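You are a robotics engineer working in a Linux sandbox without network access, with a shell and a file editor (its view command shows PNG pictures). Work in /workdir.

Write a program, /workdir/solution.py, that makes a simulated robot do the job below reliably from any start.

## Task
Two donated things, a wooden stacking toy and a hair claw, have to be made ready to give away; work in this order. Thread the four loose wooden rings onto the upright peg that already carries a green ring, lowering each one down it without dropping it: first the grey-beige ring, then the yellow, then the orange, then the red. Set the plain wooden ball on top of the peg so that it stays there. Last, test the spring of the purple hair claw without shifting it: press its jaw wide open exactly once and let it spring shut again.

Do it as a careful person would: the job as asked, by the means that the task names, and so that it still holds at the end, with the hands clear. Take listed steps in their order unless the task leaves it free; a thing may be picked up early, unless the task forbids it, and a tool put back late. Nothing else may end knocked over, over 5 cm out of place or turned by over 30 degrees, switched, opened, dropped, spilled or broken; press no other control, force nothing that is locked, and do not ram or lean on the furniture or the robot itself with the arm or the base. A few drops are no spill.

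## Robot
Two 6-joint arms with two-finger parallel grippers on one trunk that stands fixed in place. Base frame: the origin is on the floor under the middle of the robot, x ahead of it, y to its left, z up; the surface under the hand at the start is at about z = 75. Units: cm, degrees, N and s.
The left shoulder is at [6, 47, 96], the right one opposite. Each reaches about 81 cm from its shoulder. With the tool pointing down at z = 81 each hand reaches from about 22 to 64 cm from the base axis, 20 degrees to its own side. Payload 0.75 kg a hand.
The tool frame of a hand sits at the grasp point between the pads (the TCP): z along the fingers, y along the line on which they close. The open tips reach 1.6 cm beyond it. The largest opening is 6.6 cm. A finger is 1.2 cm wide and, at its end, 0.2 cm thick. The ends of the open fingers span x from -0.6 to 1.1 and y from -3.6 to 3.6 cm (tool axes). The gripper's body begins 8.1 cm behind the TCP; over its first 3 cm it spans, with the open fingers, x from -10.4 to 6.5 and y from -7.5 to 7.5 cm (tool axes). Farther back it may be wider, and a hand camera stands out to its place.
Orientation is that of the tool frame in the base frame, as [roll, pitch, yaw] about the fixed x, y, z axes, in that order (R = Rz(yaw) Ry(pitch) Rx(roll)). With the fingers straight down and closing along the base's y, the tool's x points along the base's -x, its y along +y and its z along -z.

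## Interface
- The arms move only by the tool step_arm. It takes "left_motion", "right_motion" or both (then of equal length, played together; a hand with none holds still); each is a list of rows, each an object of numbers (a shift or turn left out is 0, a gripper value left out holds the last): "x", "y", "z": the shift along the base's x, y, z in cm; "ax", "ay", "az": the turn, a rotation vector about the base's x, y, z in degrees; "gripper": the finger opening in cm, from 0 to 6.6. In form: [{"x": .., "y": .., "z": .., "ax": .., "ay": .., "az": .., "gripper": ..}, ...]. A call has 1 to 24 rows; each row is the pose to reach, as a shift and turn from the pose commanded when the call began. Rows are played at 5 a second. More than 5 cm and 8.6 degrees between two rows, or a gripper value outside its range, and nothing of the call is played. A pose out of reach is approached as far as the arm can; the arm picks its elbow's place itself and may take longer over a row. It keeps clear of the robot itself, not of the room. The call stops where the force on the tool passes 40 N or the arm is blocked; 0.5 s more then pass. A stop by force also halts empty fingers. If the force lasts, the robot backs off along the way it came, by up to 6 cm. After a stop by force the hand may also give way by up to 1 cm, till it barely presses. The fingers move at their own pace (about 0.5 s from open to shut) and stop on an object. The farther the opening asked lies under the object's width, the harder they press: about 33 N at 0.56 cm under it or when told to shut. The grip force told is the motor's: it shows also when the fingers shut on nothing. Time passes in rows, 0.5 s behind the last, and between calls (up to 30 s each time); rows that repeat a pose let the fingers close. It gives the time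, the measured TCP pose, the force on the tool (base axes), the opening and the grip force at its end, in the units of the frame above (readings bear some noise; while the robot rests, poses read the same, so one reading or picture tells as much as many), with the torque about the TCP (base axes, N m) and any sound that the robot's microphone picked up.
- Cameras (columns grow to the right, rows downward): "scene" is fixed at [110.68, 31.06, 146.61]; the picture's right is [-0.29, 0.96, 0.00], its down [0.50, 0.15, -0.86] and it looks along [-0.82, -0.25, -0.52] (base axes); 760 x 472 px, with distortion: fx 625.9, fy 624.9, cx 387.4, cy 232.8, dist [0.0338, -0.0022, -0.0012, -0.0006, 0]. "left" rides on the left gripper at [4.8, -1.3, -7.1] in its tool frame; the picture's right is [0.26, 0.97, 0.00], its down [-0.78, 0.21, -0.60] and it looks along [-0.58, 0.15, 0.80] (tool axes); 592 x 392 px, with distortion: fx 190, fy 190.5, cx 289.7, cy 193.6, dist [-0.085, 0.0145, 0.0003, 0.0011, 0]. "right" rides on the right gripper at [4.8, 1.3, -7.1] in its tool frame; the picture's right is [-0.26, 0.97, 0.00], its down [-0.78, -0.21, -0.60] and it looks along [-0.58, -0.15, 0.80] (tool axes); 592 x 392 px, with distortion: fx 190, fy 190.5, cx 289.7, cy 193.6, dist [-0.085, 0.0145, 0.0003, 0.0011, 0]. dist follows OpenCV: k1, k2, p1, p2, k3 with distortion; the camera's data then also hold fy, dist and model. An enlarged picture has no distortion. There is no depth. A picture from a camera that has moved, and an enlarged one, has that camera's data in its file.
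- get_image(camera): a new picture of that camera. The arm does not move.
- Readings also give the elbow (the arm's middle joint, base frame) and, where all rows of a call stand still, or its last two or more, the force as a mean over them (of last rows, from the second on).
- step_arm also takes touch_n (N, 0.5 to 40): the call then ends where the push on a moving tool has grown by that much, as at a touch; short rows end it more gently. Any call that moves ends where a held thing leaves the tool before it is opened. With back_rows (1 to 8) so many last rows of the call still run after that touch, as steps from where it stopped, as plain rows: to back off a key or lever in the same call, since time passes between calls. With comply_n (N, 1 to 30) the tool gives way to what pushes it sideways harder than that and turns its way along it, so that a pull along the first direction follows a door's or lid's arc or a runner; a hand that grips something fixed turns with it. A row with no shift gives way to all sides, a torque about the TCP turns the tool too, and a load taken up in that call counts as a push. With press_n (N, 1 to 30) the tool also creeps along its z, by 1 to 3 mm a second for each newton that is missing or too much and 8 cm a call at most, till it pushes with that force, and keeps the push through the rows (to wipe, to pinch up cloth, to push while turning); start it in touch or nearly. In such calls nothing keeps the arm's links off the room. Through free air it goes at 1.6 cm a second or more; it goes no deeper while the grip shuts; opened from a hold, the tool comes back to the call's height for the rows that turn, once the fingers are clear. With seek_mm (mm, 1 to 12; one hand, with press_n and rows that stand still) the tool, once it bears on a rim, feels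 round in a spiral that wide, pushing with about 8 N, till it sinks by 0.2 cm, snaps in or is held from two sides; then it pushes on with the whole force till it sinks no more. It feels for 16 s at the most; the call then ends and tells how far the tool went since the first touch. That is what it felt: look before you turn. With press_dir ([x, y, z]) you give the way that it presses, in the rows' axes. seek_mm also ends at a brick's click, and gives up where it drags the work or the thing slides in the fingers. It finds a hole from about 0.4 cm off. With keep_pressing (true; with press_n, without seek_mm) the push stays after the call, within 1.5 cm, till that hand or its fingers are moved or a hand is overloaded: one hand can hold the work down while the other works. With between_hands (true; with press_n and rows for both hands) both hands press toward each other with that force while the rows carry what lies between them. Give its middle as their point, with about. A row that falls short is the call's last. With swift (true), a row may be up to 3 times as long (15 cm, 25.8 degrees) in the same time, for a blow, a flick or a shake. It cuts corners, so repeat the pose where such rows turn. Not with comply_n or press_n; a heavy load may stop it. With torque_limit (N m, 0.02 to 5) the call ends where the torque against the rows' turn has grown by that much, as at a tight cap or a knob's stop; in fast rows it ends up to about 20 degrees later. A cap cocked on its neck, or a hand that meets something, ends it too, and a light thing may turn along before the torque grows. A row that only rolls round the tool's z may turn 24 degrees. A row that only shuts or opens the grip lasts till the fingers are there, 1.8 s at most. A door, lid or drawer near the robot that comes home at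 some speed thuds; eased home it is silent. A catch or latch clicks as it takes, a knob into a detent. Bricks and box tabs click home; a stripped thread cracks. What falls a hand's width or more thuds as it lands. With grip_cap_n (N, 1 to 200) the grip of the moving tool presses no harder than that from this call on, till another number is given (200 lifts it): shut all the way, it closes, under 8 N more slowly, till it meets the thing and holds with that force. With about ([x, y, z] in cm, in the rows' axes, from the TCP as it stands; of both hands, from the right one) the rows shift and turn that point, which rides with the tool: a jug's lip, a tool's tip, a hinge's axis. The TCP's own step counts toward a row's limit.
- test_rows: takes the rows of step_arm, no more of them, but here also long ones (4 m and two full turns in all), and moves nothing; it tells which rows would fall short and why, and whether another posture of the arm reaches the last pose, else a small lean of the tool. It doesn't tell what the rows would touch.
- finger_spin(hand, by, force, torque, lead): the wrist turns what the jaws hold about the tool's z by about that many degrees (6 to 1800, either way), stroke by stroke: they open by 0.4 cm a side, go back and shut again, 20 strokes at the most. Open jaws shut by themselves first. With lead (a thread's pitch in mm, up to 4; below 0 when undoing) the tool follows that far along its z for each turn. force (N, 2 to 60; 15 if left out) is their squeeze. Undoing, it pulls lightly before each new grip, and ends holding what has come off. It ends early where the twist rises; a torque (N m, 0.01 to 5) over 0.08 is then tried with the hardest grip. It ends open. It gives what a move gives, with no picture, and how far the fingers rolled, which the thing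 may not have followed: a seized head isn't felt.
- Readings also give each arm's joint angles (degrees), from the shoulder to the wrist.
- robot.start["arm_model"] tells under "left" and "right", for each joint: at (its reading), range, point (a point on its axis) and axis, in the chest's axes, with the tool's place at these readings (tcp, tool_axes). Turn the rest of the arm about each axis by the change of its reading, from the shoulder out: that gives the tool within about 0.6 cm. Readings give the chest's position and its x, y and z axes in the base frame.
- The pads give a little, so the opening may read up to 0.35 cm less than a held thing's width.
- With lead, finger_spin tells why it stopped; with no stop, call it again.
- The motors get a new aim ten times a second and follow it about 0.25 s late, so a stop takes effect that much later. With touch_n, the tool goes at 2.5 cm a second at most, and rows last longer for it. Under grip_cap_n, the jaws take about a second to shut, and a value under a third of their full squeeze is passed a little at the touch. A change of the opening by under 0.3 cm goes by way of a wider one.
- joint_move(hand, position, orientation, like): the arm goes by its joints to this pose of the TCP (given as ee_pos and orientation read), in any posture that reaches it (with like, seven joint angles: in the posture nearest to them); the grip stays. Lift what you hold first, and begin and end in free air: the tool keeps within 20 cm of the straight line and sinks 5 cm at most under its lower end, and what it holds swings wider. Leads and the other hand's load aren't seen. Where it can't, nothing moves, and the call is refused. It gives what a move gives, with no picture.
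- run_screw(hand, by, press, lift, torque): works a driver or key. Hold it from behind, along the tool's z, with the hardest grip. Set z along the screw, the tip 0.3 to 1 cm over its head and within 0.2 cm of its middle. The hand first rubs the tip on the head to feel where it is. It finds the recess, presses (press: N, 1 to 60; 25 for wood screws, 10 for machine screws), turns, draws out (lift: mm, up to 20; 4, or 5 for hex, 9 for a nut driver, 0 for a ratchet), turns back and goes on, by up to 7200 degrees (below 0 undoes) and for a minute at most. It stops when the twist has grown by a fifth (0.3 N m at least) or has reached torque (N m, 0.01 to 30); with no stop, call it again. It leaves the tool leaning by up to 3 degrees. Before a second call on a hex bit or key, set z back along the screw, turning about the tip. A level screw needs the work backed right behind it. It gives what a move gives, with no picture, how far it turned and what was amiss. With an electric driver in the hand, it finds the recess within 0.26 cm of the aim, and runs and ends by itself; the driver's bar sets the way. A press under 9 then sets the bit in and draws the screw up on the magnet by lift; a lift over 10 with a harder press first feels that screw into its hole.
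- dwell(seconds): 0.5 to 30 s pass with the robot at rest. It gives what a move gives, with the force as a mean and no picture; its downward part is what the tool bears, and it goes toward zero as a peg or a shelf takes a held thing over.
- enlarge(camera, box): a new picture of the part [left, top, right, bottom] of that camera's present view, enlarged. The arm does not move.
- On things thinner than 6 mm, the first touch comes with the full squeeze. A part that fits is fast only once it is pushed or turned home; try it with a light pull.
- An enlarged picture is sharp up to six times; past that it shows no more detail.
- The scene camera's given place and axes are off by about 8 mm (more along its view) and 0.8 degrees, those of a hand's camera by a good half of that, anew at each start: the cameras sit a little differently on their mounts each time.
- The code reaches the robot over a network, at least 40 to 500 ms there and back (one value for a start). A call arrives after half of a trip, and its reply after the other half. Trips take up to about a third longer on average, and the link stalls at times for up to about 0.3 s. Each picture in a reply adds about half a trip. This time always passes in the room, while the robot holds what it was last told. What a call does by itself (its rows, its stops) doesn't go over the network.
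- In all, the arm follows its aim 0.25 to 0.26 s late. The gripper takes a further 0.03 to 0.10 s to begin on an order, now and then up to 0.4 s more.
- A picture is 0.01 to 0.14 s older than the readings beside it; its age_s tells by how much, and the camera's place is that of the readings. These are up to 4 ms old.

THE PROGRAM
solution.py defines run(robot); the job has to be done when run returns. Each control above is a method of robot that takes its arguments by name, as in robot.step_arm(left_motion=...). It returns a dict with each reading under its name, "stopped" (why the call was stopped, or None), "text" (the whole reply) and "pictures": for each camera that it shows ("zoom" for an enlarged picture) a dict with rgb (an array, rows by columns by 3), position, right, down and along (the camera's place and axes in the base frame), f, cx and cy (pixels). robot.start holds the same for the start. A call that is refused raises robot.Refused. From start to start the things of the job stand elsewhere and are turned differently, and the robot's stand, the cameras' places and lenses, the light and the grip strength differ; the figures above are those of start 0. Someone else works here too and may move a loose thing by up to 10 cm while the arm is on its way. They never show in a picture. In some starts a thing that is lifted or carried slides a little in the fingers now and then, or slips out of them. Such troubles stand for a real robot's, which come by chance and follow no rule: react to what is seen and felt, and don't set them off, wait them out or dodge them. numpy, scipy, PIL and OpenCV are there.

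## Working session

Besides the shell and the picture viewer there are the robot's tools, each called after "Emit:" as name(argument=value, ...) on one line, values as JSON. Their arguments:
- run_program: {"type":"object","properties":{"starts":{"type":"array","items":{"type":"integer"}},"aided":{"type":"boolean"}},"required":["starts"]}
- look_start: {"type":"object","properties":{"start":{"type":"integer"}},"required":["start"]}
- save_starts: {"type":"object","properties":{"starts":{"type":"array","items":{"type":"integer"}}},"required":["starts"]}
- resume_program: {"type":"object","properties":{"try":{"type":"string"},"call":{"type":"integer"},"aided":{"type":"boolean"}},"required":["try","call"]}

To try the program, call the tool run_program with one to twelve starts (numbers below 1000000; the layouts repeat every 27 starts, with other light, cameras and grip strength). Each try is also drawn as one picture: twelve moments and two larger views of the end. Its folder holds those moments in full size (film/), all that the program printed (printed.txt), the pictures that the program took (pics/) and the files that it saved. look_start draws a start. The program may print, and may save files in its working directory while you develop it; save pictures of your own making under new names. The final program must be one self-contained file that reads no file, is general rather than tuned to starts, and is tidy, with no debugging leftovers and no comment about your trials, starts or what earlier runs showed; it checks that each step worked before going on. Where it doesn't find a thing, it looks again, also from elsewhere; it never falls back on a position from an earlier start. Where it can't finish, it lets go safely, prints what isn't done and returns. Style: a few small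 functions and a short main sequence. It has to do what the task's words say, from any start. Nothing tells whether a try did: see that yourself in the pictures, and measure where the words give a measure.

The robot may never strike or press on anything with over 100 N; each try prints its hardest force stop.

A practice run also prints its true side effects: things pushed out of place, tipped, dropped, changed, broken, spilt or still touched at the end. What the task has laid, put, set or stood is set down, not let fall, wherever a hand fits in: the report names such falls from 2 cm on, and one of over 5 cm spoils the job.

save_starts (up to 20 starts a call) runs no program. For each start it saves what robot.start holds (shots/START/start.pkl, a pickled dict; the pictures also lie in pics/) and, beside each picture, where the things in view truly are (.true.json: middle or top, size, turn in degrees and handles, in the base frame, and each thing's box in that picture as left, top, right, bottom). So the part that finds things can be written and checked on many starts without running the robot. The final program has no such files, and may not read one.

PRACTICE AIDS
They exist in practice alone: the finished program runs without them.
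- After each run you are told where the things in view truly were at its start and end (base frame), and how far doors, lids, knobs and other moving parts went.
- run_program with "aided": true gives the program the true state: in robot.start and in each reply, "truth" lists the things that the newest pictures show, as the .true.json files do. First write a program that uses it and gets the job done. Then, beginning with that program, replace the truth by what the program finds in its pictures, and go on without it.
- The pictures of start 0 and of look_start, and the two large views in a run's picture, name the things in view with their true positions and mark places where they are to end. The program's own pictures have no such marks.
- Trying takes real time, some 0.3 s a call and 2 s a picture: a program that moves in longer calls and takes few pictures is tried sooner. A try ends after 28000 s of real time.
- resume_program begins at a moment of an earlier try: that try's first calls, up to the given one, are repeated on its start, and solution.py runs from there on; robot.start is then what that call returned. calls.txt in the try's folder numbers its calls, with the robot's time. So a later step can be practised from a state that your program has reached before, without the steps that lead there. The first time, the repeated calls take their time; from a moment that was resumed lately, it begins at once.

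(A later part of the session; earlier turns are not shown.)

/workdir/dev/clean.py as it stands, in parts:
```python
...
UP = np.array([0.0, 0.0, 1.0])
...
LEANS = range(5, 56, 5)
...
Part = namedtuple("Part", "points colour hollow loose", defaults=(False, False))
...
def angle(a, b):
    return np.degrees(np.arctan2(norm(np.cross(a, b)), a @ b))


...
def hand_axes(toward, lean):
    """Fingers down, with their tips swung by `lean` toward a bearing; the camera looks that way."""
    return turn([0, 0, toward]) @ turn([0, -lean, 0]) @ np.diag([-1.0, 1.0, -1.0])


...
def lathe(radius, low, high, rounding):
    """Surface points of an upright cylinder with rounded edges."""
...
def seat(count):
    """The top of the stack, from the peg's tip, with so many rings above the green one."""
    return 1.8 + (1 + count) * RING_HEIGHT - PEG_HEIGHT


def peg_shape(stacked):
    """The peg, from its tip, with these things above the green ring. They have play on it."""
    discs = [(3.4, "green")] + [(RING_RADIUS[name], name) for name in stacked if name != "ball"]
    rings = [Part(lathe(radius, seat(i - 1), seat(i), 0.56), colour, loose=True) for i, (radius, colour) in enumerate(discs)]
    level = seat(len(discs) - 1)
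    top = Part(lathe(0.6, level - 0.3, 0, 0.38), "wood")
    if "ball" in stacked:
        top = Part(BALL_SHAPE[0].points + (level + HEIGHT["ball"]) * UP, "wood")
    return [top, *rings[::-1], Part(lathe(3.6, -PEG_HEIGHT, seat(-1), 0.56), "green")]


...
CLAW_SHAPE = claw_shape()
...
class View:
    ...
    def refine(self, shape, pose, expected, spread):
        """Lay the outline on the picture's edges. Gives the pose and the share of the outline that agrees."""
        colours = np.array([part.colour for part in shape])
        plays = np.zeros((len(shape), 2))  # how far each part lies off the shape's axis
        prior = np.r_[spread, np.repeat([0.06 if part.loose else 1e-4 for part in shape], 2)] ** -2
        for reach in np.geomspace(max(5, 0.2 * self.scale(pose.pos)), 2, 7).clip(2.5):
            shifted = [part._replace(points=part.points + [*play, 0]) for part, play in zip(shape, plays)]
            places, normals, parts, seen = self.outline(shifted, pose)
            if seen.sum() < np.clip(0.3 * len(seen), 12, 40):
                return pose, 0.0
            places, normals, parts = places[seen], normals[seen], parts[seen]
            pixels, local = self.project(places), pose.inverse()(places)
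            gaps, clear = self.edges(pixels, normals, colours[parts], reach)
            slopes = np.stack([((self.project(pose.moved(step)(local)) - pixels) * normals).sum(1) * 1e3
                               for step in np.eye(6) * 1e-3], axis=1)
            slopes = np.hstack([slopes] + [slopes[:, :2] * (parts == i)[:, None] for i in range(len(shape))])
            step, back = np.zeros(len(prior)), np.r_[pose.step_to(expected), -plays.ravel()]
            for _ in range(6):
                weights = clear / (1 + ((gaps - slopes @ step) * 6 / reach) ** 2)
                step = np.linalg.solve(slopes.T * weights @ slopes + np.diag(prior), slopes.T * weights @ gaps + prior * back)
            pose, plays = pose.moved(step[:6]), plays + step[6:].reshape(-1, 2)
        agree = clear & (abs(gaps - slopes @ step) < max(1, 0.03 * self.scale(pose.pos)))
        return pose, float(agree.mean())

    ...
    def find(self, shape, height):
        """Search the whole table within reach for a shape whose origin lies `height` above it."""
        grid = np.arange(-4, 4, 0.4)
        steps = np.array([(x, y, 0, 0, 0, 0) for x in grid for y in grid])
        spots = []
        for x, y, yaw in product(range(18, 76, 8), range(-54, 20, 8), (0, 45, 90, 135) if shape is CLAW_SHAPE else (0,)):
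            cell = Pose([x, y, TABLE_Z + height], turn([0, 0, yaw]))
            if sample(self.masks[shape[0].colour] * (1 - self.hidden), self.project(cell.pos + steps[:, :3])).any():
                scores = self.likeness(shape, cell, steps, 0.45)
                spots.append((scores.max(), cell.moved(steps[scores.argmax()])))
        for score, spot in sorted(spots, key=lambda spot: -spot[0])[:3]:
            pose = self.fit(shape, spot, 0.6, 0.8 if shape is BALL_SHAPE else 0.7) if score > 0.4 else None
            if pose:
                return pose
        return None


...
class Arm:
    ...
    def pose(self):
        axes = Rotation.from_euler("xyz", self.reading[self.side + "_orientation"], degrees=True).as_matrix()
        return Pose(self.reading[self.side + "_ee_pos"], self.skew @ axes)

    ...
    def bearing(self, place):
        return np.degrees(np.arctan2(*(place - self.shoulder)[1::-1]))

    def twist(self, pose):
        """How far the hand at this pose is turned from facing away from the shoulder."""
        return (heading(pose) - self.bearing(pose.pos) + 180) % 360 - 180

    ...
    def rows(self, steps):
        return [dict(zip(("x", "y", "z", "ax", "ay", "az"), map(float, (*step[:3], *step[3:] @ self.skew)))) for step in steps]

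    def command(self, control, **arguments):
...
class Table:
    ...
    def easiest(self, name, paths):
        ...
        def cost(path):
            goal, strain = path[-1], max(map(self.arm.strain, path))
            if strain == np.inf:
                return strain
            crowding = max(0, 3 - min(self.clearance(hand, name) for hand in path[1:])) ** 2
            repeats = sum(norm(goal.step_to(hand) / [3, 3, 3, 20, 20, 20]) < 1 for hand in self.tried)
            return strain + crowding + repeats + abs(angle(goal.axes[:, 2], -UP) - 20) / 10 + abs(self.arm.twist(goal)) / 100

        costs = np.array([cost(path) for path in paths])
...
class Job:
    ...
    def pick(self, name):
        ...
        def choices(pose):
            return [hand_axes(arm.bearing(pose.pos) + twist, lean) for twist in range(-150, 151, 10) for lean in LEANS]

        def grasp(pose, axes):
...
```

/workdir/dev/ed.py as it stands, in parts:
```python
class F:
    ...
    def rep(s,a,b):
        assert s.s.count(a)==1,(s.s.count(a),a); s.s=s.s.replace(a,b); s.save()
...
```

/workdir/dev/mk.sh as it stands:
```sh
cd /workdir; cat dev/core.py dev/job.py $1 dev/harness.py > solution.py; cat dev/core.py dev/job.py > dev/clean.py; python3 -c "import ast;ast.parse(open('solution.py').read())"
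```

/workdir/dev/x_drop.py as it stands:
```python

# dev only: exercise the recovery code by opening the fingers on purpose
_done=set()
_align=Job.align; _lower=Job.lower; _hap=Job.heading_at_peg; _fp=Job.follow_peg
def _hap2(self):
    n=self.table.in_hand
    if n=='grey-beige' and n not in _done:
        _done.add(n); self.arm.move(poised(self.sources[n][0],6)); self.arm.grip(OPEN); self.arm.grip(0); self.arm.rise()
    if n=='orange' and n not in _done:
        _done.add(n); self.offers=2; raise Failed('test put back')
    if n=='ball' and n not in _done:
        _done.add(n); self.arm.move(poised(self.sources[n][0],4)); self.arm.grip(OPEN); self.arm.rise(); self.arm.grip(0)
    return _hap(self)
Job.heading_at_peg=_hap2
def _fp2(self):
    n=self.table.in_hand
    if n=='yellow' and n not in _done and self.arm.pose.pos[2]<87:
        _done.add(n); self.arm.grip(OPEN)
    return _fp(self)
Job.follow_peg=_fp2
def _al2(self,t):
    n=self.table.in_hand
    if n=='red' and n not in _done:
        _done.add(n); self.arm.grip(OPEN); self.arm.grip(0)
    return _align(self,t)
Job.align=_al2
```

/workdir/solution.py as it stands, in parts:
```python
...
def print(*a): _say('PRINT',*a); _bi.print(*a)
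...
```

```bash
cd /workdir && grep -B14 -A16 "held back" runs/024_start33/out.txt | sed -E 's/ +/ /g; s/\[ /[/g; s/ \]/]/g' | cut -c1-200
```

```text
135 236s fit#118 peg share 0.78 like 0.81 ok d [-0.25 0.47 -0.89] [-1.3 2.4 -0.] err [-0.32 0.79 -0.71] true [37.8, -22.4, 81.3] tilt 0
135 236s fit#119 red share 1.00 like 1.00 ok d [-1.08 0.11 -0.29] [-0.8 -1.7 -0.] err [-0.63 0.99 -0.83] true [26.9, -22.1, 75.9] tilt 0
135 236s fit#120 ball share 1.00 like 1.00 ok d [-0.15 0.31 -0.5] [-0. -0. -0.] err [-0.32 1.11 -0.83] true [44.6, 1.8, 77.2] tilt 0
135 236s fit#121 claw share 0.98 like 0.99 ok d [-0.21 0.12 -0.23] [-2.3 -1.7 0.4] err [-0.44 1.1 -0.65] true [34.6, 0.0, 78.1] [0.0, -1.0, 0.0] now -0.0
135 236s < survey False at [27.28 -21.59 96.11] lean 20 w 6.55
136 236s fit#122 red share 1.00 like 1.00 ok d [-1.56 0.59 0.54] [1.6 2.4 0.] err [-1.11 1.46 0.] true [26.9, -22.1, 75.9] tilt 0
137 241s mv [-1.42 0.91 -13.11] miss [-0.17 0.09 -0.01] F [-2.0, -2.1, 1.7] w 6.55
138 241s fit#123 red share 1.00 like 1.00 ok d [0. -0.16 -0.06] [2. 3.8 -0.] err [-1.1 1.3 -0.06] true [26.9, -22.1, 75.9] tilt 0
139 244s mv [0.18 -0.25 -3.65] miss [0.14 -0.01 -0.15] F [1.3, 4.8, 0.0] w 6.55
140 244s fit#124 red share 1.00 like 1.00 ok d [0.03 -0.07 0.02] [2. 4.1 0.] err [-1.07 1.23 -0.03] true [26.9, -22.1, 75.9] tilt 0
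141 245s !! None ["right hand out of reach, approached as far as the arm can: row 2 (row 2: the arm would meet the robot's body; short by 0.4 cm and 0.0 degrees)"]
141 245s mv [-0.11 -0.06 -1.82] miss [0.1 0.06 1.34] F [-0.8, 0.3, 5.5] w 6.55
142 246s !! None ["right hand out of reach, approached as far as the arm can: row 1 (row 1: the arm would meet the robot's body; short by 0.7 cm and 0.0 degrees)"]
142 246s mv [-0.1 -0.06 -1.34] miss [0.09 0.04 1.32] F [-0.5, -0.3, 4.5] w 6.55
142 246s PRINT Trying again: the hand is held back.
142 246s > let_go
143 250s mv [0. 0. 17.81] miss [0.21 -0.05 -0.64] F [3.7, 8.0, -1.0] w 6.55
143 250s < let_go None at [26.2 -20.92 95.86] lean 20 w 6.55
143 250s > pick red
144 250s !! None ["right hand would fall short: row 5, 6, 7 (row 5: the arm would meet the robot's body; short by 0.4 cm and 0.0 degrees; another posture of the arm reaches the last pose)"]
145 250s !! None ["right hand would fall short: row 5, 6, 7, 8, 9 (row 5: the arm would meet the robot's body; short by 0.4 cm and 0.0 degrees; another posture of the arm reaches the last pose)"]
146 250s !! None ["right hand would fall short: row 5, 6, 7, 8, 9 (row 5: the arm would meet the robot's body; short by 0.5 cm and 0.0 degrees; no clear posture reaches the last pose from here; it doe
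147 250s !! None ["right hand would fall short: row 6, 7 (row 6: the arm would meet the robot's body; short by 1.2 cm and 0.0 degrees; another posture of the arm reaches the last pose)"]
148 250s !! None ["right hand would fall short: row 4, 5, 6, 7, 8, 9 (row 4: the arm would meet the robot's body; short by 0.4 cm and 0.0 degrees; no clear posture reaches the last pose from here; it 
149 250s !! None ["right hand would fall short: row 6, 7 (row 6: the arm would meet the robot's body; short by 1.6 cm and 0.0 degrees; another posture of the arm reaches the last pose)"]
150 250s !! None ["right hand would fall short: row 4, 5, 6, 7, 8, 9 (row 4: the arm would meet the robot's body; short by 1.0 cm and 0.0 degrees; no clear posture reaches the last pose from here; it 
151 250s !! None ["right hand would fall short: row 3, 4, 5, 6, 7, 8, 9 (row 3: the arm would meet the robot's body; short by 1.2 cm and 0.0 degrees; no clear posture reaches the last pose from here; 
152 250s !! None ["right hand would fall short: row 4, 5, 6, 7, 8, 9 (row 4: the arm would meet the robot's body; short by 0.9 cm and 0.0 degrees; no clear posture reaches the last pose from here; it 
153 250s !! None ["right hand would fall short: row 3, 4, 5, 6, 7, 8, 9 (row 3: the arm would meet the robot's body; short by 1.2 cm and 0.0 degrees; no clear posture reaches the last pose from here; 
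154 250s !! None ["right hand would fall short: row 4, 5, 6, 7, 8, 9 (row 4: the arm would meet the robot's body; short by 1.5 cm and 0.0 degrees; no clear posture reaches the last pose from here; it 
155 250s !! None ["right hand would fall short: row 3, 4, 5, 6, 7, 8, 9 (row 3: the arm would meet the robot's body; short by 0.4 cm and 0.0 degrees; no clear posture reaches the last pose from here; 
```

```bash
cd /workdir && sh dev/mk.sh dev/x_drop.py && echo ok
```

```text
ok
```

Emit:
run_program(starts=[27,3], aided=true)

```text
start 27: the program ran to its end; ended at 570 s after 310 calls; force stops 0; side effects: none; picture: runs/025_start27/film.png
truly, at the start (base frame, cm): stacking ring middle [53.7, -21.6, 75.9], turned -84.0 degrees; stacking peg middle [39.0, -28.0, 81.3], turned -90.0 degrees; stacking ring middle [43.4, -19.8, 75.9], turned -9.0 degrees; stacking ring middle [39.0, -39.1, 75.9], turned 85.0 degrees; stacking ring middle [29.3, -25.8, 75.9], turned -129.0 degrees; wooden ball middle [50.8, -2.4, 77.2], turned -67.0 degrees; hair claw jaw middle [35.8, -5.0, 76.7], turned to -0.0 degrees (shut 0.0, open 60.0); packing card middle [47.0, 54.0, 75.0], turned -90.0 degrees; stacking ring middle [39.0, -28.0, 77.7], turned -90.0 degrees; gift box lid middle [54.9, 22.0, 83.9], turned -88.0 degrees; ink pad middle [59.0, 50.0, 75.8], turned -90.0 degrees; rubber stamp middle [57.0, 60.0, 78.9], turned -90.0 degrees; nail polish bottle cap middle [53.1, -61.7, 79.5], turned -90.0 degrees; nail polish bottle cap middle [50.1, -66.8, 79.5], turned -90.0 degrees; nail polish bottle cap middle [52.5, -64.7, 79.5], turned -90.0 degrees; nail polish bottle cap middle [47.7, -68.9, 79.5], turned -90.0 degrees
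truly, at the end (base frame, cm): stacking ring middle [39.0, -28.0, 79.6], turned -8.0 degrees; stacking peg middle [39.1, -27.9, 81.3], turned -90.0 degrees; stacking ring middle [38.9, -27.9, 81.4], turned 106.0 degrees; stacking ring middle [38.9, -27.8, 83.3], turned 9.0 degrees; stacking ring middle [38.9, -28.0, 85.1], turned -24.0 degrees; wooden ball middle [39.0, -27.9, 88.3], turned -102.0 degrees; hair claw jaw middle [36.2, -5.1, 76.7], turned to -0.0 degrees (shut 0.0, open 60.0); hair claw middle [33.7, -5.1, 77.2], turned -90.0 degrees; stacking ring middle [39.1, -27.9, 77.7], turned -90.0 degrees; gift box lid middle [54.9, 22.0, 83.9], turned -88.0 degrees; gift box middle [54.9, 22.0, 79.8], turned -88.0 degrees; packing card middle [47.0, 54.0, 75.0], turned -90.0 degrees; ink pad middle [59.0, 50.0, 75.8], turned -90.0 degrees; rubber stamp middle [57.0, 60.0, 78.9], turned -90.0 degrees; song book middle [56.1, -38.0, 75.6], turned -102.0 degrees
truly, parts that move: hair claw jaw turns from 0 (shut) to 60 (open) degrees: -0 at the start, -0 to 60 on the way, -0 at the end; rear wheels turns from 0 (shut) to 360 (open) degrees: -0 at the start, -0 to -0 on the way, -0 at the end; front wheels turns from 0 (shut) to 360 (open) degrees: -0 at the start, -0 to -0 on the way, -0 at the end
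Trying again: the grey-beige ring is not in the hand.
Trying again: the yellow ring is not in the hand.
Trying again: test put back.
Trying again: the red ring is not in the hand.
Trying again: the ball is not in the hand.

start 3: the program ran to its end; ended at 511 s after 277 calls; force stops 0; side effects: none; picture: runs/025_start3/film.png
truly, at the start (base frame, cm): stacking ring middle [59.1, -22.6, 75.9], turned -118.0 degrees; stacking peg middle [44.0, -28.0, 81.3], turned -90.0 degrees; stacking ring middle [45.9, -19.2, 75.9], turned -103.0 degrees; stacking ring middle [39.6, -38.0, 75.9], turned -126.0 degrees; stacking ring middle [34.3, -29.5, 75.9], turned 87.0 degrees; wooden ball middle [57.9, -0.5, 77.2], turned 164.0 degrees; hair claw jaw middle [40.8, -5.0, 76.7], turned to -0.0 degrees (shut 0.0, open 60.0); stacking ring middle [44.0, -28.0, 77.7], turned -90.0 degrees; packing card middle [52.0, 54.0, 75.0], turned -90.0 degrees; song book middle [61.1, -38.0, 75.6], turned -102.0 degrees; ink pad middle [64.0, 50.0, 75.8], turned -90.0 degrees; rubber stamp middle [62.0, 60.0, 78.9], turned -90.0 degrees; gift box lid middle [59.9, 22.0, 83.9], turned -88.0 degrees; nail polish bottle cap middle [62.3, -60.5, 79.5], turned -90.0 degrees; nail polish bottle cap middle [52.7, -68.9, 79.5], turned -90.0 degrees; nail polish bottle middle [62.3, -60.5, 78.6], turned -90.0 degrees
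truly, at the end (base frame, cm): stacking ring middle [43.8, -28.1, 79.6], turned -97.0 degrees; stacking peg middle [44.0, -28.0, 81.3], turned -90.0 degrees; stacking ring middle [44.0, -28.0, 81.4], turned -11.0 degrees; stacking ring middle [43.8, -28.1, 83.3], turned 145.0 degrees; stacking ring middle [43.8, -28.1, 85.1], turned 114.0 degrees; wooden ball middle [64.5, -1.1, 77.2], turned 18.0 degrees; hair claw jaw middle [40.8, -5.0, 76.7], turned to -0.0 degrees (shut 0.0, open 60.0); stacking ring middle [43.9, -28.0, 77.7], turned -90.0 degrees; song book middle [61.1, -38.0, 75.6], turned -102.0 degrees; hair claw middle [38.4, -5.0, 77.2], turned -90.0 degrees; packing card middle [52.0, 54.0, 75.0], turned -90.0 degrees; ink pad middle [64.0, 50.0, 75.8], turned -90.0 degrees; rubber stamp middle [62.0, 60.0, 78.9], turned -90.0 degrees; gift box lid middle [59.9, 22.0, 83.9], turned -88.0 degrees; nail polish bottle cap middle [58.1, -61.7, 79.5], turned -90.0 degrees; nail polish bottle cap middle [62.3, -60.5, 79.5], turned -90.0 degrees
truly, parts that move: hair claw jaw turns from 0 (shut) to 60 (open) degrees: -0 at the start, -0 to -0 on the way, -0 at the end; kitchen scale tare button slides from 0 (shut) to 2 (open) mm: -0 at the start, -0 to -0 on the way, -0 at the end; rear wheels turns from 0 (shut) to 360 (open) degrees: -0 at the start, -0 to -0 on the way, -0 at the end; front wheels turns from 0 (shut) to 360 (open) degrees: -0 at the start, -0 to -0 on the way, -0 at the end
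Trying again: the grey-beige ring is not in the hand.
Trying again: the yellow ring is not in the hand.
Trying again: test put back.
Trying again: the red ring is not in the hand.
Trying again: the ball is not in the hand.
Trying again: the ball is out of reach.
Trying again: the ball is out of reach.
Trying again: the ball is out of reach.
Trying again: the ball is out of reach.
Trying again: the ball is out of reach.
Trying again: the ball is out of reach.
Not done: putting the ball on the peg, testing the claw (the ball is out of reach).
```

```bash
cd /workdir/dev && cat ed.py && python3 - <<'E'
from ed import F
c=F('core.py')
c.rep('''    rings = [Part(lathe(radius, seat(i - 1), seat(i), 0.56), colour, loose=True) for i, (radius, colour) in enumerate(discs)]
''','''    rings = [Part(lathe(radius, seat(i - 1), seat(i), 0.56), colour, loose=True)
             for i, (radius, colour) in enumerate(discs)]
''')
c=F('core.py')
c.rep('''                weights = clear / (1 + ((gaps - slopes @ step) * 6 / reach) ** 2)
                step = np.linalg.solve(slopes.T * weights @ slopes + np.diag(prior), slopes.T * weights @ gaps + prior * back)
''','''                weighted = slopes.T * (clear / (1 + ((gaps - slopes @ step) * 6 / reach) ** 2))
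                step = np.linalg.solve(weighted @ slopes + np.diag(prior), weighted @ gaps + prior * back)
''')
c=F('core.py')
c.rep('''        spots = []
        for x, y, yaw in product(range(18, 76, 8), range(-54, 20, 8), (0, 45, 90, 135) if shape is CLAW_SHAPE else (0,)):
''','''        spots, yaws = [], (0, 45, 90, 135) if shape is CLAW_SHAPE else (0,)
        for x, y, yaw in product(range(18, 76, 8), range(-54, 20, 8), yaws):
''')
c=F('core.py')
c.rep('''        return [dict(zip(("x", "y", "z", "ax", "ay", "az"), map(float, (*step[:3], *step[3:] @ self.skew)))) for step in steps]
''','''        keys = "x", "y", "z", "ax", "ay", "az"
        return [dict(zip(keys, np.r_[step[:3], step[3:] @ self.skew].tolist())) for step in steps]
''')
j=F('job.py')
j.rep('''            return strain + crowding + repeats + abs(angle(goal.axes[:, 2], -UP) - 20) / 10 + abs(self.arm.twist(goal)) / 100
''','''            slant = abs(angle(goal.axes[:, 2], -UP) - 20) / 10 + abs(self.arm.twist(goal)) / 100
            return strain + crowding + repeats + slant
''')
j=F('job.py')
j.rep('''            return [hand_axes(arm.bearing(pose.pos) + twist, lean) for twist in range(-150, 151, 10) for lean in LEANS]
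''','''            return [hand_axes(arm.bearing(pose.pos) + twist, lean) for twist in range(-150, 151, 10) for lean in LEANS]
''')
E
cd /workdir; sh dev/mk.sh; awk 'length>120 {print FNR": "$0}' dev/clean.py
```

```text
class F:
    def __init__(s,p): s.p='/workdir/dev/'+p; s.s=open(s.p).read()
    def rep(s,a,b):
        assert s.s.count(a)==1,(s.s.count(a),a); s.s=s.s.replace(a,b); s.save()
    def cut(s,a,b,new):
        assert s.s.count(a)==1,(s.s.count(a),a)
        i=s.s.index(a); j=s.s.index(b,i+1) if b else len(s.s); s.s=s.s[:i]+new+s.s[j:]; s.save()
    def save(s): open(s.p,'w').write(s.s)
690:         for stage, shift, within, pace in ((1, 2, 0.5, 2), (2, 0.6, 0.2, 1.5), (3, 0.3, 0.25, 0.5), (4, 0.3, 0.12, 0.5)):
823:         """Look whether the upright stack is better matched with this thing on top than without, give or take `trust`."""
```

```bash
cd /workdir/dev && python3 - <<'E'
from ed import F
j=F('job.py')
j.rep('''        for stage, shift, within, pace in ((1, 2, 0.5, 2), (2, 0.6, 0.2, 1.5), (3, 0.3, 0.25, 0.5), (4, 0.3, 0.12, 0.5)):
''','''        stages = (2, 0.5, 2), (0.6, 0.2, 1.5), (0.3, 0.25, 0.5), (0.3, 0.12, 0.5)
        for stage, (shift, within, pace) in enumerate(stages, 1):
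''')
j.rep('''"""Look whether the upright stack is better matched with this thing on top than without, give or take `trust`."""''',
'''"""Look whether the stack is better matched with this thing on top than without, give or take `trust`."""''')
E
cd /workdir; sh dev/mk.sh; cp dev/clean.py solution.py; cp dev/clean.py dev/final_v1.py; awk 'length>120 {print FNR": "$0}' solution.py
python3 - <<'E'
import ast,re
src=open('/workdir/solution.py').read(); t=ast.parse(src)
names=[n.name for n in ast.walk(t) if isinstance(n,(ast.FunctionDef,ast.ClassDef))]+[x.id for n in t.body if isinstance(n,ast.Assign) for tt in n.targets for x in ast.walk(tt) if isinstance(x,ast.Name)]+[a.asname or a.name for n in t.body if isinstance(n,(ast.Import,ast.ImportFrom)) for a in n.names]
print([n for n in names if len(re.findall(r'\b'+n+r'\b',src))<2])
print(re.findall(r'.*(?:open\(|truth|trial|pickle).*',src))
E
```

```text
['__call__', '__matmul__', '__add__']
[]
```

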